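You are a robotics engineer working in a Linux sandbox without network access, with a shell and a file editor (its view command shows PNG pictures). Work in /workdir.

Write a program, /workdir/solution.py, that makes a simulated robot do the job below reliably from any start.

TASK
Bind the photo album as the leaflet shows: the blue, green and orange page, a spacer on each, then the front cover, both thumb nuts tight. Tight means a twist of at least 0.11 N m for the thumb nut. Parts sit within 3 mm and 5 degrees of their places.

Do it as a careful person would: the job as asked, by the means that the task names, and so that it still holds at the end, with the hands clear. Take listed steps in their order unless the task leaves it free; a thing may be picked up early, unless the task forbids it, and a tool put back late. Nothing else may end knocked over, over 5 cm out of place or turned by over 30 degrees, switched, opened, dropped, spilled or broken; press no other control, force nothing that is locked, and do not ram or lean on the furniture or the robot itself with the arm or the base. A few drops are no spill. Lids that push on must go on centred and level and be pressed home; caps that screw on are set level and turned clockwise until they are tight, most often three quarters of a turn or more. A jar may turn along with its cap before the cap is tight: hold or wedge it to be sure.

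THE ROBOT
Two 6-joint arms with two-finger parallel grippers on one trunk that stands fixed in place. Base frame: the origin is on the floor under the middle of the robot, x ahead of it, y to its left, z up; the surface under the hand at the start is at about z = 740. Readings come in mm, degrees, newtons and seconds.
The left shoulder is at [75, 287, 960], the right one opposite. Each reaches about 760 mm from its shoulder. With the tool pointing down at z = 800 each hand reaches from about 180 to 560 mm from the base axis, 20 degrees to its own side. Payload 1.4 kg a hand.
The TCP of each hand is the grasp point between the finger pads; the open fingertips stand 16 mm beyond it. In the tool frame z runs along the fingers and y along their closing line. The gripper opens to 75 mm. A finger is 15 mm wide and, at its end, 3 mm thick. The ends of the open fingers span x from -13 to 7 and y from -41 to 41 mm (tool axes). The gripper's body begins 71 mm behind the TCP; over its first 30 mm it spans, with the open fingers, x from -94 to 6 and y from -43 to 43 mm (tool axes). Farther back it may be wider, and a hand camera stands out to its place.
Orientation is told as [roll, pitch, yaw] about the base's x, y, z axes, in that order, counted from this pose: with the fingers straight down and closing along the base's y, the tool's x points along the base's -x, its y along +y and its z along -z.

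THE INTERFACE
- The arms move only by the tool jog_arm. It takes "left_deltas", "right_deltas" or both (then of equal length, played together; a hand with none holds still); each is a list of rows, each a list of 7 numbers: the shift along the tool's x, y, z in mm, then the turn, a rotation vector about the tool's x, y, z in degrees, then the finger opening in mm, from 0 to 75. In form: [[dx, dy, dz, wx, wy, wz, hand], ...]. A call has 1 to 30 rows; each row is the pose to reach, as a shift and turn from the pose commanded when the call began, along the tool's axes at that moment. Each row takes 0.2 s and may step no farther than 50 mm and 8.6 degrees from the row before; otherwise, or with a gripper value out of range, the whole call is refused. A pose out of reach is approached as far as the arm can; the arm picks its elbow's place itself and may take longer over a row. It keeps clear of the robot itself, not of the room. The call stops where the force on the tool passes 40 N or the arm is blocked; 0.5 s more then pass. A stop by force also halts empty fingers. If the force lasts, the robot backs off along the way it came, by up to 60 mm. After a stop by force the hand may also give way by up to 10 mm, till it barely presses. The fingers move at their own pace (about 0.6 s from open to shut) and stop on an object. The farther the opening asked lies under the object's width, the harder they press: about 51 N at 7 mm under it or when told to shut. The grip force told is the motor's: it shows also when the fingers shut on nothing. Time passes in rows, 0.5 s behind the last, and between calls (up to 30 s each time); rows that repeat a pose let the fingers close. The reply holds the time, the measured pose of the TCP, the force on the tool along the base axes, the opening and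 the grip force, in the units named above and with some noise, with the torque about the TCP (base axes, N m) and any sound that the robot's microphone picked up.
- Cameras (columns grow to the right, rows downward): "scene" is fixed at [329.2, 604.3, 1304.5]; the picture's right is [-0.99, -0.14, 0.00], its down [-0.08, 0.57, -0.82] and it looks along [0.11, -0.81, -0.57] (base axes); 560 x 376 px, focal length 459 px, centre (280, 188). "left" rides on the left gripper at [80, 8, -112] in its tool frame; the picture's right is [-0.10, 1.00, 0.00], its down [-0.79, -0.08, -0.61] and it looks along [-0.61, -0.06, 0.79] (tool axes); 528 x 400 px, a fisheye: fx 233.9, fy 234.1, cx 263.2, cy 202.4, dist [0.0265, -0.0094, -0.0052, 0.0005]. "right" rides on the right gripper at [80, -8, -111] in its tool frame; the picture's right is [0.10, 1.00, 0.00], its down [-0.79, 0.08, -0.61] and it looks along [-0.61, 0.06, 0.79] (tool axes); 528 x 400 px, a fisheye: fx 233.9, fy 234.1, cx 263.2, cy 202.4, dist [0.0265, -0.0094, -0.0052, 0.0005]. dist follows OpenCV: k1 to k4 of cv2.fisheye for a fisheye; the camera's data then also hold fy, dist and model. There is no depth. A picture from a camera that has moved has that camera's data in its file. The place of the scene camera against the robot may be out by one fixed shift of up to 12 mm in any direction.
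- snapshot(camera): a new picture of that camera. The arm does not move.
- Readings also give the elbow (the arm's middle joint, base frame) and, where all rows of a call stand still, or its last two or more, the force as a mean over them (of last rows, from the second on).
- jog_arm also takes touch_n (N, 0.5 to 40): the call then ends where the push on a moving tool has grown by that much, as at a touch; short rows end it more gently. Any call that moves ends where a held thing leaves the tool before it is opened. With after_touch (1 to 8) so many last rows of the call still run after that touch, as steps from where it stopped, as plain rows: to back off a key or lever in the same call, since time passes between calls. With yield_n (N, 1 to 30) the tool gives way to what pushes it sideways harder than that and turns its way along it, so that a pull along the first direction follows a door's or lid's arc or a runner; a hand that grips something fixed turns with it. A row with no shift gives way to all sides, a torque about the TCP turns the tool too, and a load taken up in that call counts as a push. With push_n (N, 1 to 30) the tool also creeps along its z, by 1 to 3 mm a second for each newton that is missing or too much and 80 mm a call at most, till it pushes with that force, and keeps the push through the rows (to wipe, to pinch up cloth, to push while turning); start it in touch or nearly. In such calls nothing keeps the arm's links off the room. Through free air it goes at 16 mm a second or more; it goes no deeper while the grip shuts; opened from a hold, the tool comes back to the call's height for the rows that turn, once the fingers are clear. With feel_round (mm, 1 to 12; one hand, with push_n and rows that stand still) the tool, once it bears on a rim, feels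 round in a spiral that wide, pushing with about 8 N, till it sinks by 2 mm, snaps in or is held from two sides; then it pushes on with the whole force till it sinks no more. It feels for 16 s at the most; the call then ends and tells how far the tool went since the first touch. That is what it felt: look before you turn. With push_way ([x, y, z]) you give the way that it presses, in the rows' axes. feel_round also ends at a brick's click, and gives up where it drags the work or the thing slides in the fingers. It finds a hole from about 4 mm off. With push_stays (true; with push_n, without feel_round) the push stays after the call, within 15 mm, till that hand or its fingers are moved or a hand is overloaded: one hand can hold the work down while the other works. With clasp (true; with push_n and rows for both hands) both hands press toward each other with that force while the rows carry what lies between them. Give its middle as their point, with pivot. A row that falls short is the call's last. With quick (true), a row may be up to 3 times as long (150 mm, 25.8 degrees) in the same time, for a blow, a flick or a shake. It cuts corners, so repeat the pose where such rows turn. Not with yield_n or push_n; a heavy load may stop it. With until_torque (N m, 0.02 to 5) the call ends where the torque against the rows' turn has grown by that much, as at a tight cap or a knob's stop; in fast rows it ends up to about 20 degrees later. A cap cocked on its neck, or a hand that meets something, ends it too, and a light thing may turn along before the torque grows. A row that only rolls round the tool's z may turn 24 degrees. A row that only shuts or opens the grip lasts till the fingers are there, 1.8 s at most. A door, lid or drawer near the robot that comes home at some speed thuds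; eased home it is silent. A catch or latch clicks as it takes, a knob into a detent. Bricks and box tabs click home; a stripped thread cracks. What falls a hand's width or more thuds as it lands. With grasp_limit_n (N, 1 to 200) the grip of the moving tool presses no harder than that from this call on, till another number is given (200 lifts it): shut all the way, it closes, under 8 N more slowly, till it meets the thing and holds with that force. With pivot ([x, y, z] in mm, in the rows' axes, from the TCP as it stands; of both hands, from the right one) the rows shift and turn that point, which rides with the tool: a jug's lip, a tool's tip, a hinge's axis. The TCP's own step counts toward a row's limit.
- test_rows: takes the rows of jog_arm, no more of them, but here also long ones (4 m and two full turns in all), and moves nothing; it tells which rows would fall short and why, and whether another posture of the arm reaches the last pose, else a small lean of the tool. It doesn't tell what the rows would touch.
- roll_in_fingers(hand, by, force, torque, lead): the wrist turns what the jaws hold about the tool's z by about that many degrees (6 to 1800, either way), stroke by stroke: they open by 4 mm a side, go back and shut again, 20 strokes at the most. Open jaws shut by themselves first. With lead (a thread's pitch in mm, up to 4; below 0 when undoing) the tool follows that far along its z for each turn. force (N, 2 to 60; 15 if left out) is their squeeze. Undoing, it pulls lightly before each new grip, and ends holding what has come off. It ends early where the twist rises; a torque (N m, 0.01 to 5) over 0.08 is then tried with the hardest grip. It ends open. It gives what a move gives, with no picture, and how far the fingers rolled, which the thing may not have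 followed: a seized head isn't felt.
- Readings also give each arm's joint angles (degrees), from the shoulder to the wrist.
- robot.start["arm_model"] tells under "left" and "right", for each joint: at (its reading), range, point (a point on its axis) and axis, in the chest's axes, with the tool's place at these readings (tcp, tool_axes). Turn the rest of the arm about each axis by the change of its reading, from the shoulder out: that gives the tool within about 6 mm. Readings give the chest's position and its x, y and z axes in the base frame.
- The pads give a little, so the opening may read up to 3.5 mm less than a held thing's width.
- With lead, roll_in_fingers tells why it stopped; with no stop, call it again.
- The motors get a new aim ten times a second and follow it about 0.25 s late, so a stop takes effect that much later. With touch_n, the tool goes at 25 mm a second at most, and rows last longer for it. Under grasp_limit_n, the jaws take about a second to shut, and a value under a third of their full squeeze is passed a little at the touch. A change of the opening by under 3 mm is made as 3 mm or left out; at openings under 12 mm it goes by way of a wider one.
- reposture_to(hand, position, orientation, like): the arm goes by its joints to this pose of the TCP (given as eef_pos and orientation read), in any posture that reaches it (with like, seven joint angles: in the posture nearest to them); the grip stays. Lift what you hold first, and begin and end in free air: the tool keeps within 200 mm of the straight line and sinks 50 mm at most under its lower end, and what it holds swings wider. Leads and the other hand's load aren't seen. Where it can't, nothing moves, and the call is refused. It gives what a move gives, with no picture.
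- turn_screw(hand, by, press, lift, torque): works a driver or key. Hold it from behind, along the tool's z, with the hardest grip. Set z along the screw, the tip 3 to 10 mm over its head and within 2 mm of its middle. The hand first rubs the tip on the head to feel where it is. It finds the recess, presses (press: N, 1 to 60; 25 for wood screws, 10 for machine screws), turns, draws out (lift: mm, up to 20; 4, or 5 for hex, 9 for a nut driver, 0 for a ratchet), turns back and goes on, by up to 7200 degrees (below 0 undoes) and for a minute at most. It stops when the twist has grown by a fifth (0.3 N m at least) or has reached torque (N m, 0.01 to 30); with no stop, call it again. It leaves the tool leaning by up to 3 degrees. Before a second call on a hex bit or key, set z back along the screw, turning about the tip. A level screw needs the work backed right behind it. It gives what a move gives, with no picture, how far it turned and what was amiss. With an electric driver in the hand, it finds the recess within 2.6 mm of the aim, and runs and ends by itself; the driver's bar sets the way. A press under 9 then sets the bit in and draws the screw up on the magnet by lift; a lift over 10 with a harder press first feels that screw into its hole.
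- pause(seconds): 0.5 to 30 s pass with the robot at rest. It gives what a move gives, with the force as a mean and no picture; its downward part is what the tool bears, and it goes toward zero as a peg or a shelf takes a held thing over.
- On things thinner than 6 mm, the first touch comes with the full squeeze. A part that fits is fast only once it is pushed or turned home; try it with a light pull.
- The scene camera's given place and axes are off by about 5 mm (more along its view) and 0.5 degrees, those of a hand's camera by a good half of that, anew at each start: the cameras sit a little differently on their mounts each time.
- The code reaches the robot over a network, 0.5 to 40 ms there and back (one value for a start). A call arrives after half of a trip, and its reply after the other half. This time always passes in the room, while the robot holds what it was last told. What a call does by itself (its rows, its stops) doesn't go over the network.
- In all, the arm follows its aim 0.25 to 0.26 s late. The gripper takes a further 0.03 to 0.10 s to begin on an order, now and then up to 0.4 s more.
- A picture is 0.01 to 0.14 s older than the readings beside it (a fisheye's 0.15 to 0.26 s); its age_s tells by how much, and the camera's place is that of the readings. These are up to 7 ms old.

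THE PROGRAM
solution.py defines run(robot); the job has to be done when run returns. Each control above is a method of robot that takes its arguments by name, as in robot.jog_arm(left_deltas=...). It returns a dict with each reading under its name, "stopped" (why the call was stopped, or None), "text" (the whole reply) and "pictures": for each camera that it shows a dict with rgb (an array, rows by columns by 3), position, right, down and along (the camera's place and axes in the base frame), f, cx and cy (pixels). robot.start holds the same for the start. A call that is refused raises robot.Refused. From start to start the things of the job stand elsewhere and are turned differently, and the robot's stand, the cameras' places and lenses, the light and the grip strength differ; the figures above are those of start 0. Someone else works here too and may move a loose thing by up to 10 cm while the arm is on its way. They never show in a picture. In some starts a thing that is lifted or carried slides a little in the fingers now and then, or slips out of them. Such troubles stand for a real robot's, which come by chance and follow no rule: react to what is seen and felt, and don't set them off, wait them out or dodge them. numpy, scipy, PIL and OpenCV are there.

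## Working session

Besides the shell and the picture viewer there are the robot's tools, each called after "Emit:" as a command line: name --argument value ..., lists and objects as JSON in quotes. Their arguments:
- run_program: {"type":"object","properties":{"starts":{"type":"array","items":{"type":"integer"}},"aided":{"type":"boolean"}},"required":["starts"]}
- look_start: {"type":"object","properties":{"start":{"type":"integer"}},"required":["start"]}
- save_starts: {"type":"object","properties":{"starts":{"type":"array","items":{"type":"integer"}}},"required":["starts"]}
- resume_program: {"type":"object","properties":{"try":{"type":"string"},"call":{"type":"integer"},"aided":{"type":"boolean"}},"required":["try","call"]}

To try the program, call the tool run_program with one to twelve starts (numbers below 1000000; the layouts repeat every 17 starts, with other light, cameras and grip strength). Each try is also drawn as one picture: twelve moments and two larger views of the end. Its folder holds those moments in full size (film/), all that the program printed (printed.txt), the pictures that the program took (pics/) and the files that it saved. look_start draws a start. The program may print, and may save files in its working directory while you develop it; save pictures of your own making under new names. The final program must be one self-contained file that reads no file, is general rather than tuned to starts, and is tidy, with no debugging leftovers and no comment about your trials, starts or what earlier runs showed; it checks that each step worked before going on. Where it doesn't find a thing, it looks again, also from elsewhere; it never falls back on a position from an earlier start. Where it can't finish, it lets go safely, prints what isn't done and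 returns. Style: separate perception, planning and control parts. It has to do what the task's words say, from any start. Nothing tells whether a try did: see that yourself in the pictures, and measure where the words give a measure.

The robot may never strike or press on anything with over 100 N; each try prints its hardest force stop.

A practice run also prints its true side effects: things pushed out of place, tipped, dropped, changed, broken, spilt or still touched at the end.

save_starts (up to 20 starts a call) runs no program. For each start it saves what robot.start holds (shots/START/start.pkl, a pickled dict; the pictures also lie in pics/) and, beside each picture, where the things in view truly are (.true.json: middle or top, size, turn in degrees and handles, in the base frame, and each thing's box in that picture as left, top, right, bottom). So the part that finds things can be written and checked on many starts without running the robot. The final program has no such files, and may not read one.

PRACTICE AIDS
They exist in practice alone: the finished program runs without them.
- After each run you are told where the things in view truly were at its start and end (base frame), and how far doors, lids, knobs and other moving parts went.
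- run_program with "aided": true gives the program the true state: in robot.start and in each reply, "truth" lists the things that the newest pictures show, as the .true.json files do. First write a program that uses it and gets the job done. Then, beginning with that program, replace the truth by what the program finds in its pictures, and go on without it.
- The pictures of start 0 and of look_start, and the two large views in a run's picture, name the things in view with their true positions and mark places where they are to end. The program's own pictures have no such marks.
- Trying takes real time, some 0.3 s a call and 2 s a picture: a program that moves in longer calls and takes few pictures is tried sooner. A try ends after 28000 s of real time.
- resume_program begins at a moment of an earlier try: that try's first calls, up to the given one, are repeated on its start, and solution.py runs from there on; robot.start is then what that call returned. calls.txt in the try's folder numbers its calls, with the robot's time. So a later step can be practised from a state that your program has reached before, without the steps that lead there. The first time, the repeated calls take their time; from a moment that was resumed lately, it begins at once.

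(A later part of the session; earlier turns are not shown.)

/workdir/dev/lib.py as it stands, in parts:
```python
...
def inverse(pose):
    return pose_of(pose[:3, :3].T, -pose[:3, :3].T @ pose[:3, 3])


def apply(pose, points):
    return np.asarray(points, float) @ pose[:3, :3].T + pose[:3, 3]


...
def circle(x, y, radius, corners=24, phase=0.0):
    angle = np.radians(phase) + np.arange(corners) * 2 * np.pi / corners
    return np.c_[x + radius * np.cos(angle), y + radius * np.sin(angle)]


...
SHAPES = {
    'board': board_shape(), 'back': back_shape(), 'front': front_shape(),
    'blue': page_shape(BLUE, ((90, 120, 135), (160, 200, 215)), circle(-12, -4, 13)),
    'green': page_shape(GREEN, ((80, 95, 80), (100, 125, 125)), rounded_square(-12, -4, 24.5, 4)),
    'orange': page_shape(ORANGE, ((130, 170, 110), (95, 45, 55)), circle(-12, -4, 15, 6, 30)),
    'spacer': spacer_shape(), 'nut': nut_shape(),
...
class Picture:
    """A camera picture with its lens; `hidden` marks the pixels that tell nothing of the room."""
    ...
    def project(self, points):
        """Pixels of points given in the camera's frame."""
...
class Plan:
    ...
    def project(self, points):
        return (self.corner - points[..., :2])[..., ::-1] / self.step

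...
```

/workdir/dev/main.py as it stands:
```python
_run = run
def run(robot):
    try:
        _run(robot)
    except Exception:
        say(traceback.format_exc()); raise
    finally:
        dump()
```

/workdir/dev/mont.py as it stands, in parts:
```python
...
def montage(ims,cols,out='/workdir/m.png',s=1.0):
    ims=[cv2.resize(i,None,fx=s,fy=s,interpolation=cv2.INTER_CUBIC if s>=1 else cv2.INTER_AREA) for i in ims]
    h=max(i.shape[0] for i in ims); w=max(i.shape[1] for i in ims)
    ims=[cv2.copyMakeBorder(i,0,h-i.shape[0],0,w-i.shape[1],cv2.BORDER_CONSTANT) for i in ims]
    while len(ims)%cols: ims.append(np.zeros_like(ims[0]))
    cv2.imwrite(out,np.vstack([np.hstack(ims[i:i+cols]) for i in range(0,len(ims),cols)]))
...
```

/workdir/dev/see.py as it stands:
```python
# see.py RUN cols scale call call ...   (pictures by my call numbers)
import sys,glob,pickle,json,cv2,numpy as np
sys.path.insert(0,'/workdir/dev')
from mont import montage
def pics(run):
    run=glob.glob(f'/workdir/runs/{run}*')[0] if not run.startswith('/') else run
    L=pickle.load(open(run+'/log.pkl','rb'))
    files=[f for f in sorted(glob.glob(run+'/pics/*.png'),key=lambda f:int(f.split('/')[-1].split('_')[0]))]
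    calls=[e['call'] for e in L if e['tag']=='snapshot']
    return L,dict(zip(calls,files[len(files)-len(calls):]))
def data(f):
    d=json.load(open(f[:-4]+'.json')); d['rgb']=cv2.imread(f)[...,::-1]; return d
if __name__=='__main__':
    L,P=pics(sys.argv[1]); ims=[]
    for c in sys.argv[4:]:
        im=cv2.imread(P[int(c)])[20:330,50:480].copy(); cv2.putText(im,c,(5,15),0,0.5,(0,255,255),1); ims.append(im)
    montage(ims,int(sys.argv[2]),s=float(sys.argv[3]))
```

View /workdir/m.png

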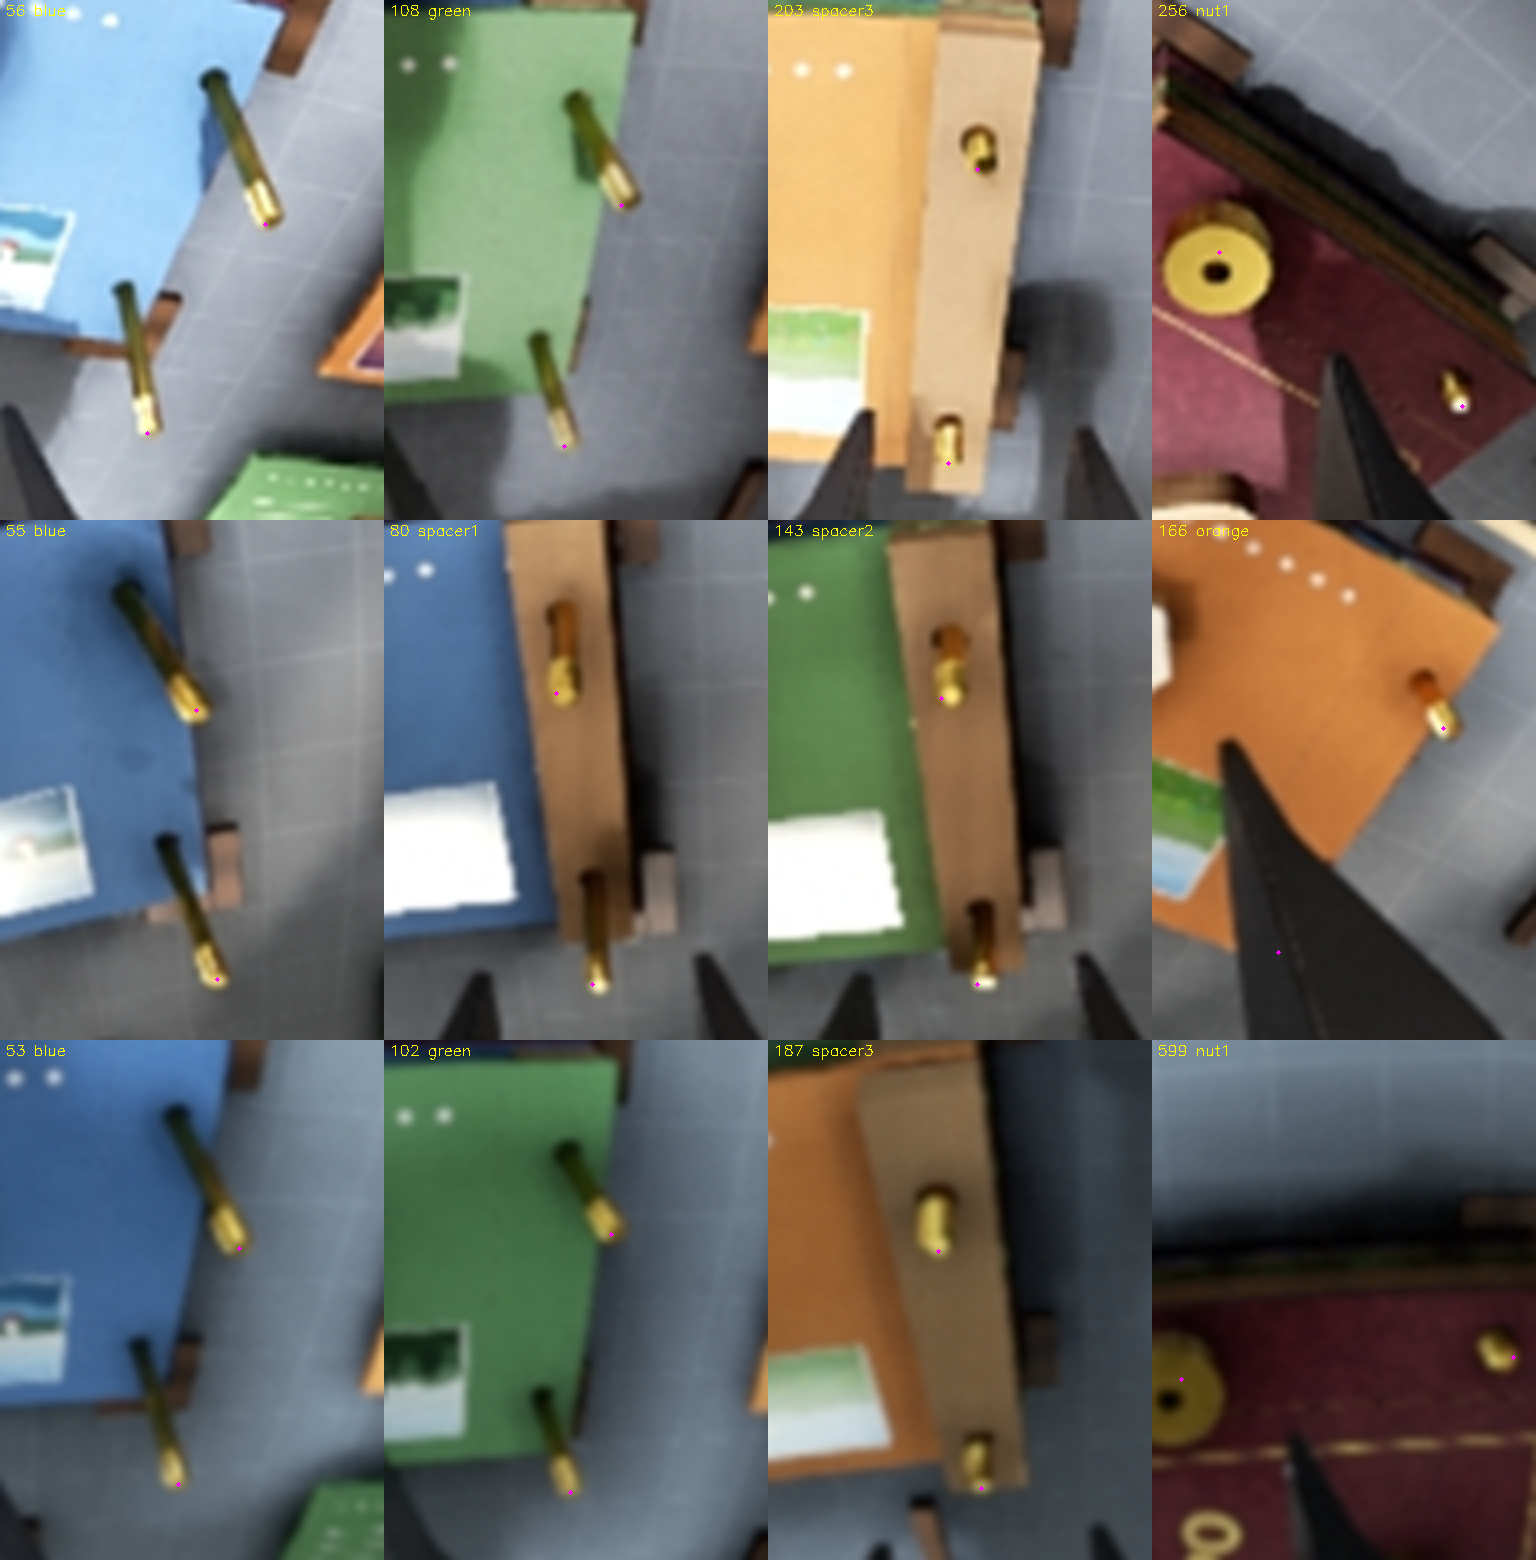

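```bash
cd /workdir/runs; grep -n -B7 "PRINT.*spacer. is not" 014_start105/detail.txt | cut -c1-200; echo; grep -n -B12 "lost the nut" 014_start109/detail.txt | cut -c1-230;  grep -n -B4 "has slid" 014_start109/detail.txt | cut -c1-200
```

```text
92-[106 201s]   look l cam [ 0.1  0.1 -0.2 -0.  -0.1  0.1] room 1680 0.59 | green [ 0.3  0.3 -1.8  0.6  0.3  0.1] [281.     0.64   0.92   0.92] 
93-[106 201s] placed [ 0.33  1.   -0.07  0.33  1.06 -0.45]
94-[106 201s] checkpoint
95-[106 201s] ===== put on spacer2
96-[106 201s] carry left 4.89 direct [419.37 147.5  768.  ] 0.61 lean 28.0 heading 1.21 0.61
97-[108 208s]   look l cam [ 0.3  1.2 -3.3  0.3 -0.2 -0.2] room 1067 0.45 | spacer2 [-0.   0.6  0.  -0.  -0.   0.4] [106.     0.06  -0.47   0.01] UNSEEN
98-[108 208s]   look l cam [ 0.3  1.1 -3.   0.4 -0.1 -0.2] room 1075 0.46 | spacer2 [-10.6  -1.3  -0.1  -0.   -0.1  -2.4] [106.     0.1   -0.47   0.04] UNSEEN
99:[108 208s] PRINT Trying to put on spacer2: spacer2 is not where it should be
--
183-[195 396s] holes [-0.5   0.11  2.95 -0.5   0.25  3.02] slid [ 0.04 -0.    0.28 -0.16 -0.3   0.08]
184-[197 398s]   look l cam [-0.2  0.   0.3 -0.  -0.1  0.1] room 1183 0.55 | spacer3 [ 0.1  0.  -0.   0.2 -0.   0.2] [61.    0.54  0.95  0.88] 
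185-[197 398s] in [ 0.45  0.48 -0.95  0.44  0.87 -0.92]
186-[199 404s]   look l cam [-0.2 -0.  -0.2 -0.   0.1 -0.1] room 1176 0.55 | spacer3 [-0.   0.   0.   0.1 -0.  -0.1] [61.    0.53  0.95  0.89] 
187-[199 404s] in after wiggle [-0.39  1.2  -3.11 -0.39  0.91 -3.24]
188-[201 407s]   look l cam [ 0.2  0.3  0.2  0.  -0.   0.1] room 1141 0.55 | spacer3 [ 0.1 -0.1 -0.1  0.1  0.1 -0.4] [61.    0.43  0.96  0.88] UNSEEN
189-[201 407s]   look l cam [0.3 0.2 0.4 0.  0.  0.1] room 1142 0.54 | spacer3 [-2.4 -0.2 -0.3  0.2 -2.2 -0.2] [65.    0.36  0.96  0.89] UNSEEN
190:[201 407s] PRINT Trying to put on spacer3: spacer3 is not where it should be
--
238-[243 488s] down -1.5 [1.85 0.52 3.49 1.84 0.74 4.04] [-0.8  0.5  2.1]
239-[245 494s]   look l cam [-0.2 -0.9 -0.   0.   0.1 -0.1] room 965 0.59 | spacer3 [ 0.1  0.1  0.3  0.   0.4 -0.1] [46.    0.49  0.95  0.88] 
240-[245 494s] CAUGHT 4 [1.76 1.03 4.4  1.76 0.77 4.34]
241-[247 496s]   look l cam [ 0.2  0.2  0.4  0.1 -0.   0. ] room 960 0.59 | spacer3 [ 0.   0.1  0.2  0.   0.3 -0.1] [46.    0.5   0.95  0.87] 
242-[247 496s] down -1.5 [1.67 1.06 4.5  1.68 0.81 4.32] [ 1.2 -0.4  5.3]
243-[249 502s]   look l cam [-0.3  0.6 -0.5  0.1 -0.  -0.3] room 983 0.58 | spacer3 [-0.3  0.1  0.2 -0.  -0.2  0.1] [48.    0.44  0.95  0.87] UNSEEN
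244-[249 502s]   look l cam [-0.3  0.5 -0.5  0.1 -0.  -0.3] room 968 0.59 | spacer3 [-3.3  0.2  1.9  0.  -1.2  0.1] [55.    0.45  0.95  0.88] UNSEEN
245:[249 502s] PRINT Trying to put on spacer3: spacer3 is not where it should be

547-[593 1220s]   look l cam [-0.3  0.2  0.4  0.1  0.   0. ] room 864 0.69 | nut1 [-0.1  0.3 -0.  -0.  -0.  -0. ] [29.    0.43  0.97  0.86] 
548-[593 1220s] in [-0.37  0.71 -0.42]
549-[595 1226s]   look l cam [ 0.3 -0.1  0.1 -0.1 -0.  -0. ] room 842 0.69 | nut1 [-0.4  0.5 -0.  -0.  -0.   0. ] [28.    0.43  0.96  0.78] 
550-[595 1226s] in after wiggle [-1.88  0.83 -3.21]
551-[599 1234s]   look l cam [ 0.1  0.3 -0.3 -0.2  0.4  0.1] room 625 0.61 | nut1 [-0.  -0.   0.5 -0.  -0.  -0. ] [39.    0.32  0.99  0.78] 
552-[599 1234s] placed [-0.03 -0.01  4.48]
553-[599 1234s] checkpoint
554-[599 1234s] ===== tighten nut1
555-[599 1234s] turning left 0 75 -105
556-[602 1243s]   look l cam [-2.  -1.  -1.1  0.5 -0.4 -0.3] room 608 0.68 | nut1 [-0.1 -0.  -1.8  0.  -0.  -0. ] [40.    0.3   0.97  0.83] 
557-[604 1246s]   look l cam [ 0.7  1.   0.2 -0.1 -0.2  0.3] room 559 0.68
558-[612 1256s] loose [0.05 0.02] [ 0.07 -0.03  0.    0.02 -0.03]
559:[612 1256s] PRINT Trying to tighten nut1: the fingers have lost the nut
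655-[757 1558s]   look l cam [ 0.4 -0.5  0.2 -0.  -0.   0. ] room 772 0.53 | nut2 [-0.4 -0.5 -0.   0.   0.  -0. ] [21.    0.49  0.97  0.88] 
656-[760 1565s]   look l cam [-0.4 -0.5  1.   0.3  0.2  0.1] room 956 0.71 | nut2 [ 1.4  0.1 -0.  -0.   0.   0. ] [29.    0.27  0.96  0.65] 
657-[762 1569s]   look l cam [ 0.2 -0.2 -0.1 -0.1  0.  -0.1] room 963 0.69 | nut2 [ 0.3 -0.1 -0.  -0.  -0.   0. ] [30.    0.37  0.96  0.7 ] 
658-[762 1569s] holes [-0.41 -0.51  1.46] slid [-1.75  0.01 -0.    0.   -0.   -0.  ]
659:[762 1569s] PRINT Trying to put on nut2: nut2 has slid in the fingers
--
676-[787 1619s]   look l cam [ 0.  -0.2 -0.3  0.   0.   0.1] room 939 0.7 | nut2 [-0.2 -0.   0.  -0.  -0.   0. ] [28.    0.35  0.96  0.78] 
677-[787 1619s] holes [-0.33  0.71  1.95] slid [ 0.64 -1.96  0.01 -0.    0.   -0.  ]
678-[789 1624s]   look l cam [-0.3 -0.2  0.1  0.1 -0.  -0.1] room 946 0.71 | nut2 [ 0.6  0.1 -0.  -0.   0.   0. ] [27.    0.29  0.97  0.77] 
679-[789 1624s] holes [ 0.4  -0.27  3.77] slid [ 0.07 -1.83  0.01 -0.    0.   -0.  ]
680:[789 1624s] PRINT Trying to put on nut2: nut2 has slid in the fingers
```

```bash
cd /workdir/runs; grep -E "tight|loose|stroke|turning|\] nut " 014_start102/detail.txt | cut -c1-220; grep -E " tight |loose|\] nut " 014_start109/detail.txt | cut -c1-200; grep -c CAUGHT 014*/detail.txt; grep -h -E "CAUGHT" 014*/detail.txt | cut -c1-150 | head -30; grep -h calibration 014*/detail.txt
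```

```text
[256 513s] ===== tighten nut1
[256 513s] turning right 0 120 -60
[269 536s] loose [-0.01 -0.03] [0.04 0.03 0.03 0.05 0.01]
[271 542s] stroke False -59.43 17.6 0.01 [([382.0, -6.0, 803.0], 6.0, 0)]
[273 550s] stroke False -59.63 17.6 0.04 [([382.0, -6.0, 802.0], -173.0, 0)]
[275 557s] stroke False -59.42 17.6 0.01 [([382.0, -6.0, 802.0], 8.0, 0)]
[277 564s] stroke False -59.53 17.6 0.07 [([382.0, -6.0, 802.0], -171.0, 0)]
[279 571s] stroke False -59.53 17.6 0.04 [([382.0, -6.0, 802.0], 9.0, 0)]
[281 578s] stroke False -59.73 17.6 0.0 [([382.0, -6.0, 801.0], -171.0, 0)]
[283 585s] stroke False -59.32 17.6 0.05 [([382.0, -6.0, 801.0], 9.0, 0)]
[285 592s] stroke False -59.73 17.6 0.04 [([382.0, -6.0, 800.0], -172.0, 0)]
[287 600s] stroke False -59.22 17.6 0.01 [([382.0, -6.0, 800.0], 9.0, 0)]
[289 606s] stroke False -59.53 17.6 0.05 [([382.0, -6.0, 800.0], -171.0, 0)]
[291 614s] stroke False -59.74 17.6 -0.01 [([382.0, -6.0, 799.0], 8.0, 0)]
[293 619s] stroke True 55.62 17.6 -0.02 [([382.0, -6.0, 799.0], -56.0, 0)]
[304 632s] tight [0.04 0.  ] [0.07 0.12 0.14 0.24 0.15 0.17 0.27]
[307 635s] nut True [-0.54 -0.18  1.27]
[333 693s] ===== tighten nut2
[333 693s] turning right 7 120 -60
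[346 716s] loose [ 0.01 -0.03] [0.06 0.04 0.05 0.05 0.03]
[348 722s] stroke False -59.75 17.6 0.0 [([382.0, -5.0, 799.0], -100.0, 0), ([448.0, -6.0, 803.0], 6.0, 0)]
[350 729s] stroke False -59.46 17.6 0.02 [([382.0, -5.0, 799.0], -100.0, 0), ([448.0, -6.0, 802.0], -173.0, 0)]
[352 736s] stroke False -59.87 17.6 0.04 [([382.0, -5.0, 799.0], -101.0, 0), ([448.0, -6.0, 802.0], 8.0, 0)]
[354 742s] stroke False -59.56 17.6 -0.03 [([382.0, -5.0, 799.0], -100.0, 0), ([448.0, -5.0, 802.0], -172.0, 0)]
[356 749s] stroke False -59.76 17.6 -0.01 [([382.0, -6.0, 799.0], -101.0, 0), ([448.0, -6.0, 801.0], 8.0, 0)]
[358 757s] stroke False -59.76 17.6 0.03 [([382.0, -6.0, 799.0], -101.0, 0), ([448.0, -6.0, 801.0], -172.0, 0)]
[360 764s] stroke False -59.56 17.6 0.01 [([382.0, -5.0, 799.0], -101.0, 0), ([448.0, -6.0, 801.0], 8.0, 0)]
[362 770s] stroke False -59.55 17.6 0.04 [([382.0, -6.0, 799.0], -100.0, 0), ([448.0, -6.0, 800.0], -172.0, 0)]
[364 777s] stroke False -59.67 17.6 0.04 [([382.0, -6.0, 799.0], -101.0, 0), ([448.0, -6.0, 800.0], 9.0, 0)]
[366 784s] stroke False -59.66 17.6 0.0 [([382.0, -5.0, 799.0], -100.0, 0), ([448.0, -6.0, 799.0], -172.0, 0)]
[368 791s] stroke False -59.67 17.6 0.04 [([382.0, -6.0, 799.0], -101.0, 0), ([448.0, -6.0, 799.0], 9.0, 0)]
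[370 796s] stroke True 39.59 17.6 -0.04 [([382.0, -5.0, 799.0], -100.0, 0), ([448.0, -6.0, 799.0], -73.0, 0)]
[381 809s] tight [-0.01 -0.03] [0.09 0.18 0.06 0.   0.14 0.25 0.29]
[384 812s] nut True [-0.32 -0.25 -0.69]
[384 812s] turning right 0 120 -60
[394 828s] tight [0.03 0.05] [0.12 0.24 0.3 ]
[397 831s] nut True [-0.84 -0.12  1.1 ]
[612 1256s] loose [0.05 0.02] [ 0.07 -0.03  0.    0.02 -0.03]
[627 1277s] loose [ 0.01 -0.01] [ 0.02  0.02  0.03  0.02 -0.01]
[638 1295s] loose [0.05 0.04] [-0.02 -0.   -0.01 -0.06 -0.04]
[667 1375s] tight [0.   0.01] [0.1  0.23 0.14 0.2  0.28]
[670 1377s] nut True [-0.06 -0.07  3.13]
[679 1392s] tight [-0.01  0.01] [0.19 0.32]
[682 1394s] nut True [-1.91  0.5  -3.56]
[835 1712s] loose [0.01 0.01] [-0.02  0.02  0.03 -0.02  0.02]
[867 1801s] tight [ 0.01 -0.03] [0.05 0.13 0.26 0.19]
[870 1804s] nut True [-0.56 -0.11 -4.72]
[879 1818s] tight [ 0.01 -0.01] [0.28 0.35]
[882 1821s] nut True [-2.35  0.1  -3.78]
014_start102/detail.txt:6
014_start105/detail.txt:8
014_start109/detail.txt:11
014_start110/detail.txt:0
[73 136s] CAUGHT 1 [ 0.34  0.56 31.5   0.33  0.79 31.68]
[102 198s] CAUGHT 1 [-0.36  1.07 22.53 -0.36  1.02 22.19]
[134 265s] CAUGHT 1 [ 0.11  0.96 22.02  0.11  1.   21.92]
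[166 333s] CAUGHT 1 [-0.99 -0.51 14.06 -0.98 -0.66 13.51]
[198 398s] CAUGHT 1 [ 0.32  0.48 10.54  0.33 -0.04 10.34]
[230 463s] CAUGHT 1 [-0.38  0.11  2.71 -0.38  0.11  2.44]
[49 90s] CAUGHT 1 [ 0.2   0.42 36.38  0.21 -0.22 36.32]
[101 193s] CAUGHT 1 [ 0.06  0.91 24.62  0.06  0.85 24.48]
[137 277s] CAUGHT 1 [ 0.43  0.87 21.76  0.43  1.   21.73]
[162 324s] CAUGHT 1 [ 0.28  1.81 13.8   0.28  1.5  13.9 ]
[233 470s] CAUGHT 1 [ 1.45  0.57 16.18  1.45  0.03 16.29]
[237 478s] CAUGHT 2 [1.37 0.61 7.01 1.37 0.25 6.75]
[241 486s] CAUGHT 3 [1.83 0.46 3.54 1.82 0.94 4.28]
[245 494s] CAUGHT 4 [1.76 1.03 4.4  1.76 0.77 4.34]
[95 181s] CAUGHT 1 [ 0.37  0.1  24.63  0.37  0.27 24.55]
[143 272s] CAUGHT 1 [ 0.34  0.01 10.8   0.34  0.01 10.79]
[170 326s] CAUGHT 1 [-0.04 -0.33 12.56 -0.04 -0.22 12.48]
[174 334s] CAUGHT 2 [-0.04  0.17 12.5  -0.05 -0.12 12.15]
[178 342s] CAUGHT 3 [-0.21  0.2  12.52 -0.21  0.2  12.4 ]
[182 351s] CAUGHT 4 [-0.52  0.54  8.31 -0.52  0.4   7.71]
[340 713s] CAUGHT 1 [-0.43  0.53  3.86 -0.43  0.66  3.4 ]
[344 720s] CAUGHT 2 [-0.48  0.95  3.87 -0.49  1.32  3.64]
[348 728s] CAUGHT 3 [-0.43  0.6   3.51 -0.43  1.11  3.45]
[352 736s] CAUGHT 4 [-0.39  0.85  3.53 -0.39  0.93  3.51]
[356 744s] CAUGHT 5 [-0.75  1.34  3.72 -0.75  1.24  3.48]
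[10 14s] calibration 0.72 [ 0.22 -0.03 -1.01  0.17  0.18 -0.23]
[21 28s] calibration 0.74 [ 3.17 -1.92 -1.22 -0.05  0.01 -0.01]
[10 12s] calibration 0.76 [-1.75 -1.52 -1.06 -0.21  0.26 -0.12]
[21 27s] calibration 0.8 [-1.62 -0.06 -2.8  -0.23  0.1  -0.12]
[10 12s] calibration 0.67 [ 1.4   3.46 -3.34 -0.29  0.09 -0.06]
[21 27s] calibration 0.83 [ 3.88  2.25  2.55 -0.07  0.11 -0.07]
[10 15s] calibration 0.73 [ 3.5  -1.14  0.59 -0.21  0.19 -0.07]
[21 30s] calibration 0.79 [ 6.18  0.23 -0.21 -0.2   0.13 -0.07]
```

```bash
cd /workdir/dev; grep -h "found" ../runs/014*/detail.txt | cut -c1-160; cat > t25.py <<'E'
from ana import *
ims=[]
for run,k in (('014_start102',10),('014_start109',14)):
    L,P=pics(run)
    looks=[e for e in L if e['tag']=='look' and e['needed'] and 'nut' in e['needed'][0]]
    looks=[looks[k] for k in np.linspace(0,len(looks)-1,k).round().astype(int)]
    for e in looks:
        n=e['needed'][0]
        pic=Picture(data(P[e['call']])); T=inverse(e['camera'])@e['poses'][n]; u=pic.project(apply(T,[(0,0,8)]))[0].round().astype(int)
        im=cv2.getRectSubPix(pic.rgb[...,::-1].astype(np.uint8),(52,60),(float(u[0]),float(u[1])))
        im=cv2.resize(im,None,fx=5,fy=5,interpolation=cv2.INTER_CUBIC)
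        for p in pic.project(apply(T,SHAPES['nut'].points)):
            q=((p-(u[0]-25.5,u[1]-29.5))+.5)*5-.5; cv2.circle(im,tuple(q.round().astype(int)),1,(255,0,255),-1)
        cv2.putText(im,f"{e['call']} {'held' if e['held'] else ''} z{e['poses'][n][2,3]:.0f} s{e['stats'][n][1]:.2f}",(5,15),0,0.5,(0,255,255),1); ims.append(im)
montage(ims,6)
E
python t25.py
```

```text
[83 155s] found green [569.61 132.9  756.36] 0.26 1.4 moved [-1.2  -0.09  0.36 -0.01  1.4  -0.15]
[205 408s] found front [ 573.88 -262.22  755.92] 0.25 0.27 moved [ 0.26 -0.21 -0.08 -0.18  0.2  -0.16]
[114 222s] found spacer2 [412.47 -33.9  748.67] -1.36 0.69 moved [-10.57  66.42  -0.29  -0.7   -0.21  -2.59]
[206 414s] found spacer3 [426.26 147.24 784.84] 0.4 2.07 moved [ 5.69 -1.07 -7.55 -0.29 -1.99  0.26]
[254 509s] found spacer3 [419.55 148.26 779.18] 0.19 0.19 moved [-2.13 -0.37 -5.06 -0.24  0.17  0.41]
[257 519s] found front [ 571.98 -102.5   755.51] 0.84 0.63 moved [ 0.31 -0.31 -0.49  0.53  0.35 -0.27]
[78 142s] found green [554.83 328.52 756.79] -0.22 1.18 moved [-1.16 -0.05  0.79  0.37  1.12 -0.27]
[364 758s] found front [410.53 124.74 787.84] 0.7 5.46 moved [-0.22 -0.03 -4.53  4.35  3.21  0.39]
[181 343s] found front [516.94 -94.92 755.35] 169.68 0.49 moved [ -7.07  13.52  -0.65  -0.46  -0.56 167.57]
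```

View /workdir/m.png

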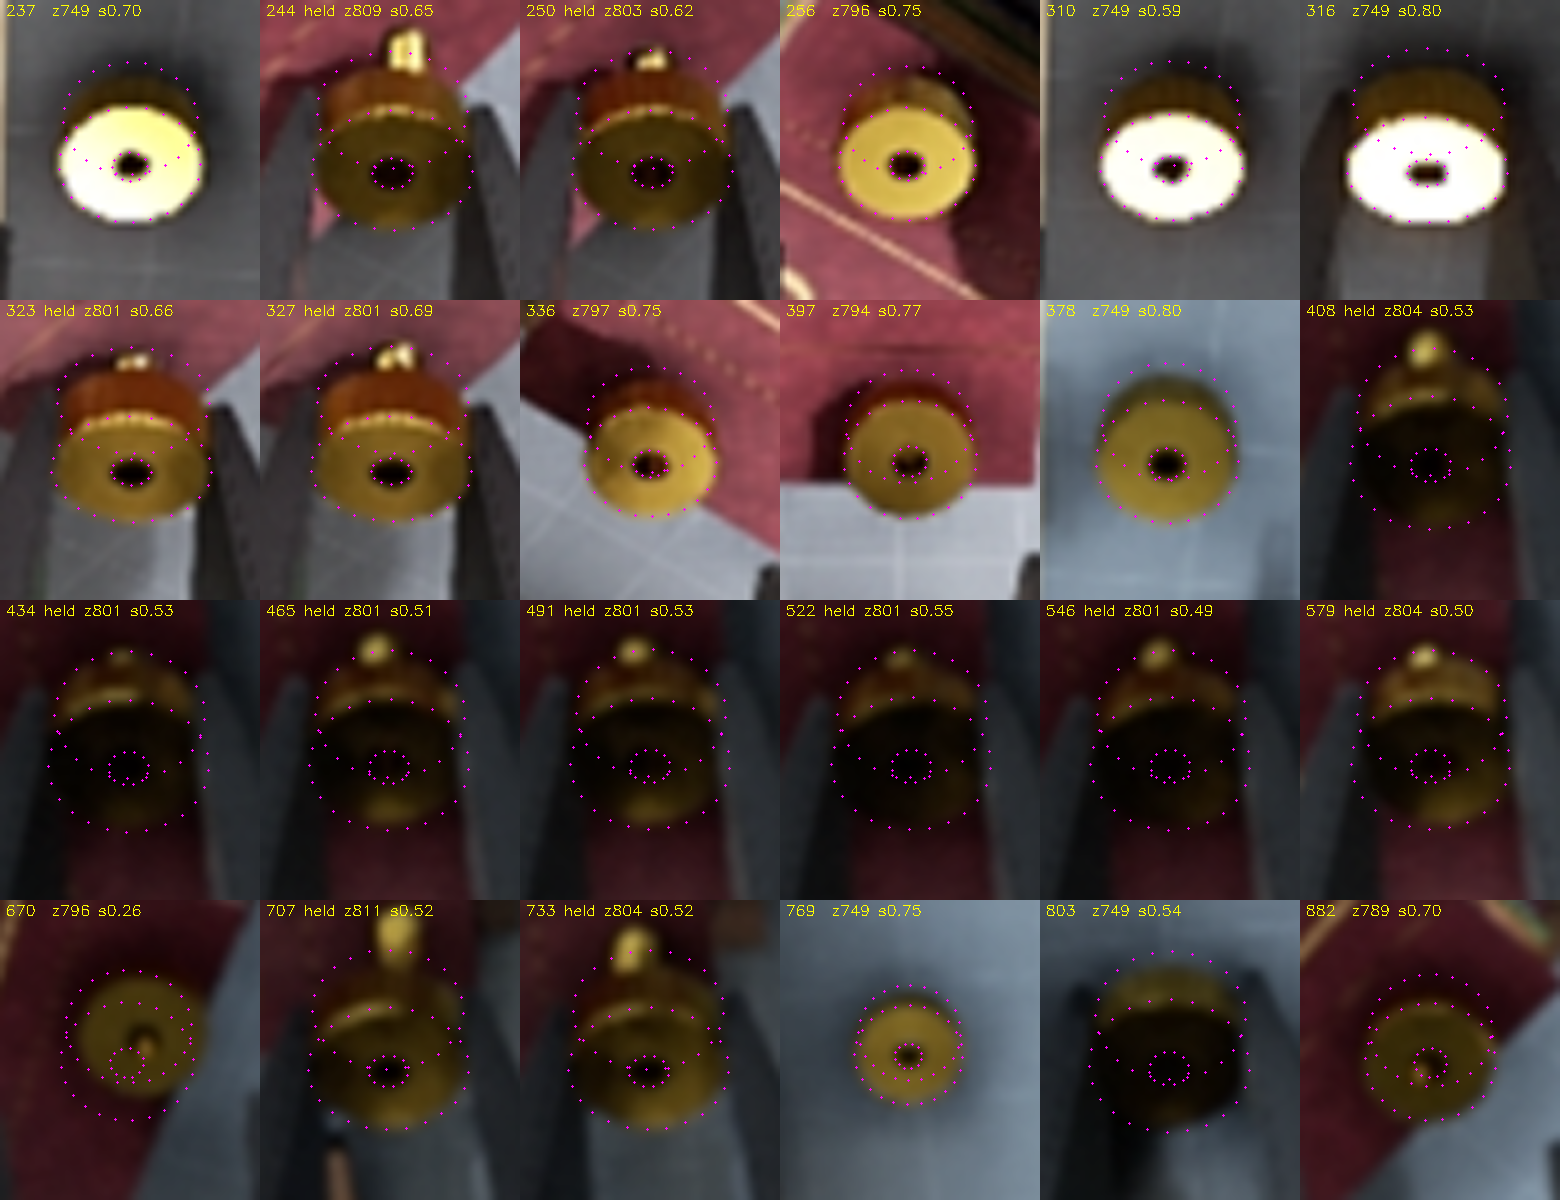

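```bash
cd /workdir/dev; wc -l p*.py main.py trace.py build.py load.py see.py ana.py; cat p1_geom.py p2_model.py
```

```text
   78 p1_geom.py
  195 p2_model.py
  376 p3_vision.py
  141 p3_world.py
   91 p4_kin.py
  187 p5_plan.py
  140 p6_arm.py
  379 p7_job.py
    8 main.py
   57 trace.py
    9 build.py
   29 load.py
   17 see.py
   31 ana.py
 1738 total
from collections import namedtuple

import cv2
import numpy as np
from scipy.spatial.transform import Rotation


class Trouble(Exception):
    """A step did not work out."""


# ======================================================================
# Geometry helpers (poses are 4 x 4 matrices, mm and degrees)
# ======================================================================

def pose_of(rotation=np.eye(3), position=(0.0, 0.0, 0.0)):
    pose = np.eye(4)
    pose[:3, :3], pose[:3, 3] = rotation, position
    return pose


def turn(rotvec):
    return cv2.Rodrigues(np.radians(np.array(rotvec, float)))[0]


def rotvec_of(rotation):
    return Rotation.from_matrix(rotation[:3, :3]).as_rotvec(degrees=True)


def flat_pose(x, y, z, yaw=0.0):
    return pose_of(turn([0, 0, yaw]), (x, y, z))


def inverse(pose):
    return pose_of(pose[:3, :3].T, -pose[:3, :3].T @ pose[:3, 3])


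def apply(pose, points):
    return np.asarray(points, float) @ pose[:3, :3].T + pose[:3, 3]


def nudged(pose, step):
    """The pose shifted by step[:3] and turned about its own origin by step[3:] (outer axes)."""
    return pose_of(turn(step[3:]) @ pose[:3, :3], pose[:3, 3] + step[:3])


def difference(pose, origin):
    """The step for which nudged(origin, step) is pose."""
    return np.r_[pose[:3, 3] - origin[:3, 3], rotvec_of(pose[:3, :3] @ origin[:3, :3].T)]


def shifted(pose, x=0.0, y=0.0, z=0.0):
    return pose_of(pose[:3, :3], pose[:3, 3] + (x, y, z))


def yaw_of(pose):
    return np.degrees(np.arctan2(pose[1, 0], pose[0, 0]))


def tilt_of(pose):
    return np.degrees(np.arccos(min(1.0, abs(pose[2, 2]))))


def wrap(angle, period=360.0):
    return (angle + period / 2) % period - period / 2


TOOL_DOWN = np.diag([-1.0, 1.0, -1.0])


def tool_rotation(roll, pitch, yaw):
    return Rotation.from_euler('xyz', [roll, pitch, yaw], degrees=True).as_matrix() @ TOOL_DOWN


def heading_of(tool):
    return yaw_of(tool @ pose_of(TOOL_DOWN))


# ======================================================================
# The kit: shapes and colours. A part's frame lies in the middle of its
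# underside, x away from the robot and y towards the bound edge.
# ======================================================================

TABLE_Z, MAT_Z = 740.0, 749.0
POST_X = 33.0
POST_TOP = 52.0
THICKNESS = {'back': 4, 'blue': 3, 'green': 3, 'orange': 3, 'front': 4, 'spacer': 9, 'nut': 12}
SIZE = {'back': (110, 150), 'blue': (106, 146), 'green': (106, 146), 'orange': (106, 146), 'front': (110, 150),
        'spacer': (106, 18), 'nut': (20, 20)}
BOARD_SIZE = (290, 620)
RACKS, RACK_HEIGHT = ((78, 10), (78, 215), (-72, 215), (78, -180)), 7.0

MAT, GRID, RIM, TABLE = (112, 118, 132), (134, 140, 152), (220, 195, 150), (85, 83, 83)
MAROON, CREAM, WOOD = (115, 35, 45), (245, 242, 228), (195, 155, 105)
BLOCK, BRASS, DULL_BRASS, GOLD = (120, 82, 60), (175, 125, 30), (110, 75, 15), (220, 185, 100)
KNOB, WHITE, DARK = (220, 210, 198), (235, 232, 228), (22, 18, 18)
BLUE, GREEN, ORANGE = (58, 112, 178), (78, 145, 70), (205, 120, 48)


def rectangle(x, y, size_x, size_y):
    return np.array([(-1, -1), (1, -1), (1, 1), (-1, 1)]) * (size_x / 2, size_y / 2) + (x, y)


def circle(x, y, radius, corners=24, phase=0.0):
    angle = np.radians(phase) + np.arange(corners) * 2 * np.pi / corners
    return np.c_[x + radius * np.cos(angle), y + radius * np.sin(angle)]


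def rounded_square(x, y, side, radius):
    arc = circle(0, 0, radius)
    signs = [(1, 1), (-1, 1), (-1, -1), (1, -1)]
    return np.vstack([np.roll(arc, -6 * k, 0)[:7] + np.multiply(s, side / 2 - radius) + (x, y)
                      for k, s in enumerate(signs)])


def heart(x, y, width):
    t = np.linspace(0, 2 * np.pi, 40, endpoint=False)
    up = 13 * np.cos(t) - 5 * np.cos(2 * t) - 2 * np.cos(3 * t) - np.cos(4 * t)
    return np.c_[up, 16 * np.sin(t) ** 3] * width / 32 + (x, y)


def along_outline(outline, spacing, offset):
    """Points along a closed outline, about `spacing` apart, with their directions."""
    points, directions = [], []
    for a, b in zip(outline, np.roll(outline, -1, 0)):
        length = np.linalg.norm(b - a)
        count = max(1, round(length / spacing))
        points.append(a + np.outer((np.arange(count) + offset) / count, b - a))
        directions.append(np.tile((b - a) / length, (count, 1)))
    return np.vstack(points), np.vstack(directions)


class Shape:
    """A solid as a pile of flat coloured faces, with sample points on the edges worth tracking."""

    def __init__(self, shiny=False):
        self.shiny, self.faces, self.colours = shiny, [], []
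        self.points, self.tangents = np.zeros((0, 3)), np.zeros((0, 3))
        self.face_of, self.fine = np.zeros(0, int), np.zeros(0, bool)

    def face(self, outline, z, colour, spacing=None, fine=False):
        corners = along_outline(outline, 8.0, 0.0)[0]
        if spacing:
            points, tangents = along_outline(outline, spacing, 0.5)
            every = max(1, round(spacing / np.linalg.norm(np.diff(points, axis=0), axis=1).mean()))
            points, tangents = points[::every], tangents[::every]
            count = len(points)
            self.points = np.vstack([self.points, np.c_[points, np.full(count, z)]])
            self.tangents = np.vstack([self.tangents, np.c_[tangents, np.zeros(count)]])
            self.face_of = np.r_[self.face_of, np.full(count, len(self.faces))]
            self.fine = np.r_[self.fine, np.full(count, fine)]
        self.faces.append(np.c_[corners, np.full(len(corners), z)])
        self.colours.append(colour)

    def prism(self, outline, foot, top, colour, side=None, spacing=None, fine=False):
        side = np.multiply(colour, 0.75) if side is None else side
        for z in np.linspace(foot, top, int(np.ceil((top - foot) / 1.5)), endpoint=False):
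            self.face(outline, z, side)
        self.face(outline, top, colour, spacing, fine)


def board_shape():
    shape = Shape()
    shape.prism(rectangle(0, 0, *BOARD_SIZE), -9, -1, RIM, spacing=6)
    shape.face(rectangle(0, 0, 278, 608), 0, MAT, spacing=6)
    for k in range(-5, 6):
        shape.face(rectangle(25.4 * k, 0, 0.6, 606), 0.01, GRID, spacing=16, fine=True)
    for k in range(-11, 12):
        shape.face(rectangle(0, 25.4 * k, 276, 0.6), 0.01, GRID, spacing=16, fine=True)
    for sx in (-1, 1):
        for sy in (-1, 1):
            corner = np.array([(37.5, 75.5), (55.5, 75.5), (55.5, 57.5), (63.5, 57.5), (63.5, 83.5), (37.5, 83.5)])
            shape.prism(corner * (sx, sy) + (-70, 10), 0, 3, BLOCK, spacing=4, fine=True)
    for x, y in RACKS:
        for offset in (40, -45):
            shape.prism(rectangle(x, y + offset, 70, 8), 0, RACK_HEIGHT, BLOCK, spacing=4, fine=True)
    return shape


def back_shape():
    shape = Shape()
    shape.prism(rectangle(0, 0, 110, 150), 0, 4, MAROON, spacing=4)
    shape.face(rectangle(0, -11, 100.6, 118.8), 4.02, CREAM, spacing=4)
    for x in (-POST_X, POST_X):
        shape.prism(circle(x, 64, 2.5, 12), 4, POST_TOP, BRASS, side=BRASS)
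    return shape


def page_shape(colour, photos, knob):
    shape = Shape()
    shape.prism(rectangle(0, 0, 106, 146), 0, 3, colour, spacing=4)
    for x in (-POST_X, POST_X):
        shape.face(circle(x, 64, 3.0), 3.02, DARK, spacing=1.5, fine=True)
    for y in np.linspace(38.1, -61.6, 14):
        shape.face(circle(-42.55, y + 0.08, 1.4, 12), 3.02, WHITE, spacing=2.2, fine=True)
    for x in (-10.6, -19.2, -27.8):
        shape.face(rectangle(x, -42.4, 1.0, 38.5), 3.02, WHITE, spacing=8, fine=True)
    for x, y, size_x, size_y, tint in ((26.5, 24, 34.2, 40.1, photos[0]), (26, -34.2, 44.2, 62.3, photos[1])):
        shape.face(rectangle(x, y, size_x, size_y), 3.02, WHITE, spacing=6, fine=True)
        shape.face(rectangle(x, y, size_x - 2, size_y - 2), 3.04, tint)
    shape.prism(knob, 3, 12, KNOB, side=(140, 105, 70), spacing=3)
    return shape


def front_shape():
    shape = Shape()
    shape.prism(rectangle(0, 0, 110, 150), 0, 4, MAROON, spacing=4)
    for x in (-POST_X, POST_X):
        shape.face(circle(x, 64, 3.0), 4.02, DARK, spacing=1.5, fine=True)
    shape.face(rectangle(0, -13.7, 93, 108.5), 4.02, GOLD, spacing=4, fine=True)
    shape.face(rectangle(0, -13.7, 91, 106.5), 4.04, MAROON)
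    shape.prism(heart(8.5, -8, 38), 4, 15, (225, 190, 145), side=(130, 90, 50), spacing=3)
    return shape


def spacer_shape():
    shape = Shape()
    shape.prism(rectangle(0, 0, 106, 18), 0, 9, WOOD, side=(90, 65, 40), spacing=3)
    for x in (-POST_X, POST_X):
        shape.face(circle(x, 0, 3.0), 9.02, DARK, spacing=1.5, fine=True)
    return shape


def nut_shape():
    shape = Shape(shiny=True)
    shape.face(circle(0, 0, 10), 0, DULL_BRASS, spacing=2.5)
    shape.prism(circle(0, 0, 10), 1.5, 12, BRASS, side=DULL_BRASS, spacing=2.5)
    shape.face(circle(0, 0, 2.5), 12.02, DARK, spacing=1.3, fine=True)
    return shape


SHAPES = {
    'board': board_shape(), 'back': back_shape(), 'front': front_shape(),
    'blue': page_shape(BLUE, ((90, 120, 135), (160, 200, 215)), circle(-12, -4, 13)),
    'green': page_shape(GREEN, ((80, 95, 80), (100, 125, 125)), rounded_square(-12, -4, 24.5, 4)),
    'orange': page_shape(ORANGE, ((130, 170, 110), (95, 45, 55)), circle(-12, -4, 15, 6, 30)),
    'spacer': spacer_shape(), 'nut': nut_shape(),
}

# Where the kit is laid out on the board, in the board's frame.
KIT = {
    'board': (0, 0, 0), 'back': (-70, 10, 0), 'blue': (78, 10, 7), 'green': (78, 215, 7), 'orange': (-72, 215, 7),
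    'front': (78, -180, 7), 'spacer1': (-70, -125, 0), 'spacer2': (-70, -175, 0), 'spacer3': (-70, -225, 0),
    'nut1': (-105, -285, 0), 'nut2': (-45, -285, 0),
}

# Where each part belongs, in the back cover's frame and in the order of work.
ALBUM = {
    'blue': (0, 0, 4), 'spacer1': (0, 64, 7), 'green': (0, 0, 16), 'spacer2': (0, 64, 19), 'orange': (0, 0, 28),
    'spacer3': (0, 64, 31), 'front': (0, 0, 40), 'nut1': (-POST_X, 64, 44), 'nut2': (POST_X, 64, 44),
}
POSTS = np.array([(-POST_X, 64, 0), (POST_X, 64, 0)])
HOLES = {'blue': POSTS, 'green': POSTS, 'orange': POSTS, 'front': POSTS,
         'spacer': POSTS - (0, 64, 0), 'nut': np.zeros((1, 3))}


def kind_of(name):
    return name.rstrip('123')


def footprint(kind, margin=0.0):
    """Points that cover a part's underside and a margin round it."""
    x, y = (np.linspace(-half, half, int(half / 1.5) + 2) for half in np.divide(SIZE[kind], 2) + margin)
    return np.array([(a, b, 0) for a in x for b in y])


def hole_misses(kind, pose, target):
    """From where a part's holes would be at the target to where they are, whichever way round is nearer."""
    holes, wanted = apply(pose, HOLES[kind]), apply(target, HOLES[kind])
    ways = (holes - wanted, holes[::-1] - wanted) if kind == 'spacer' else (holes - wanted,)
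    return min(ways, key=np.linalg.norm)
```

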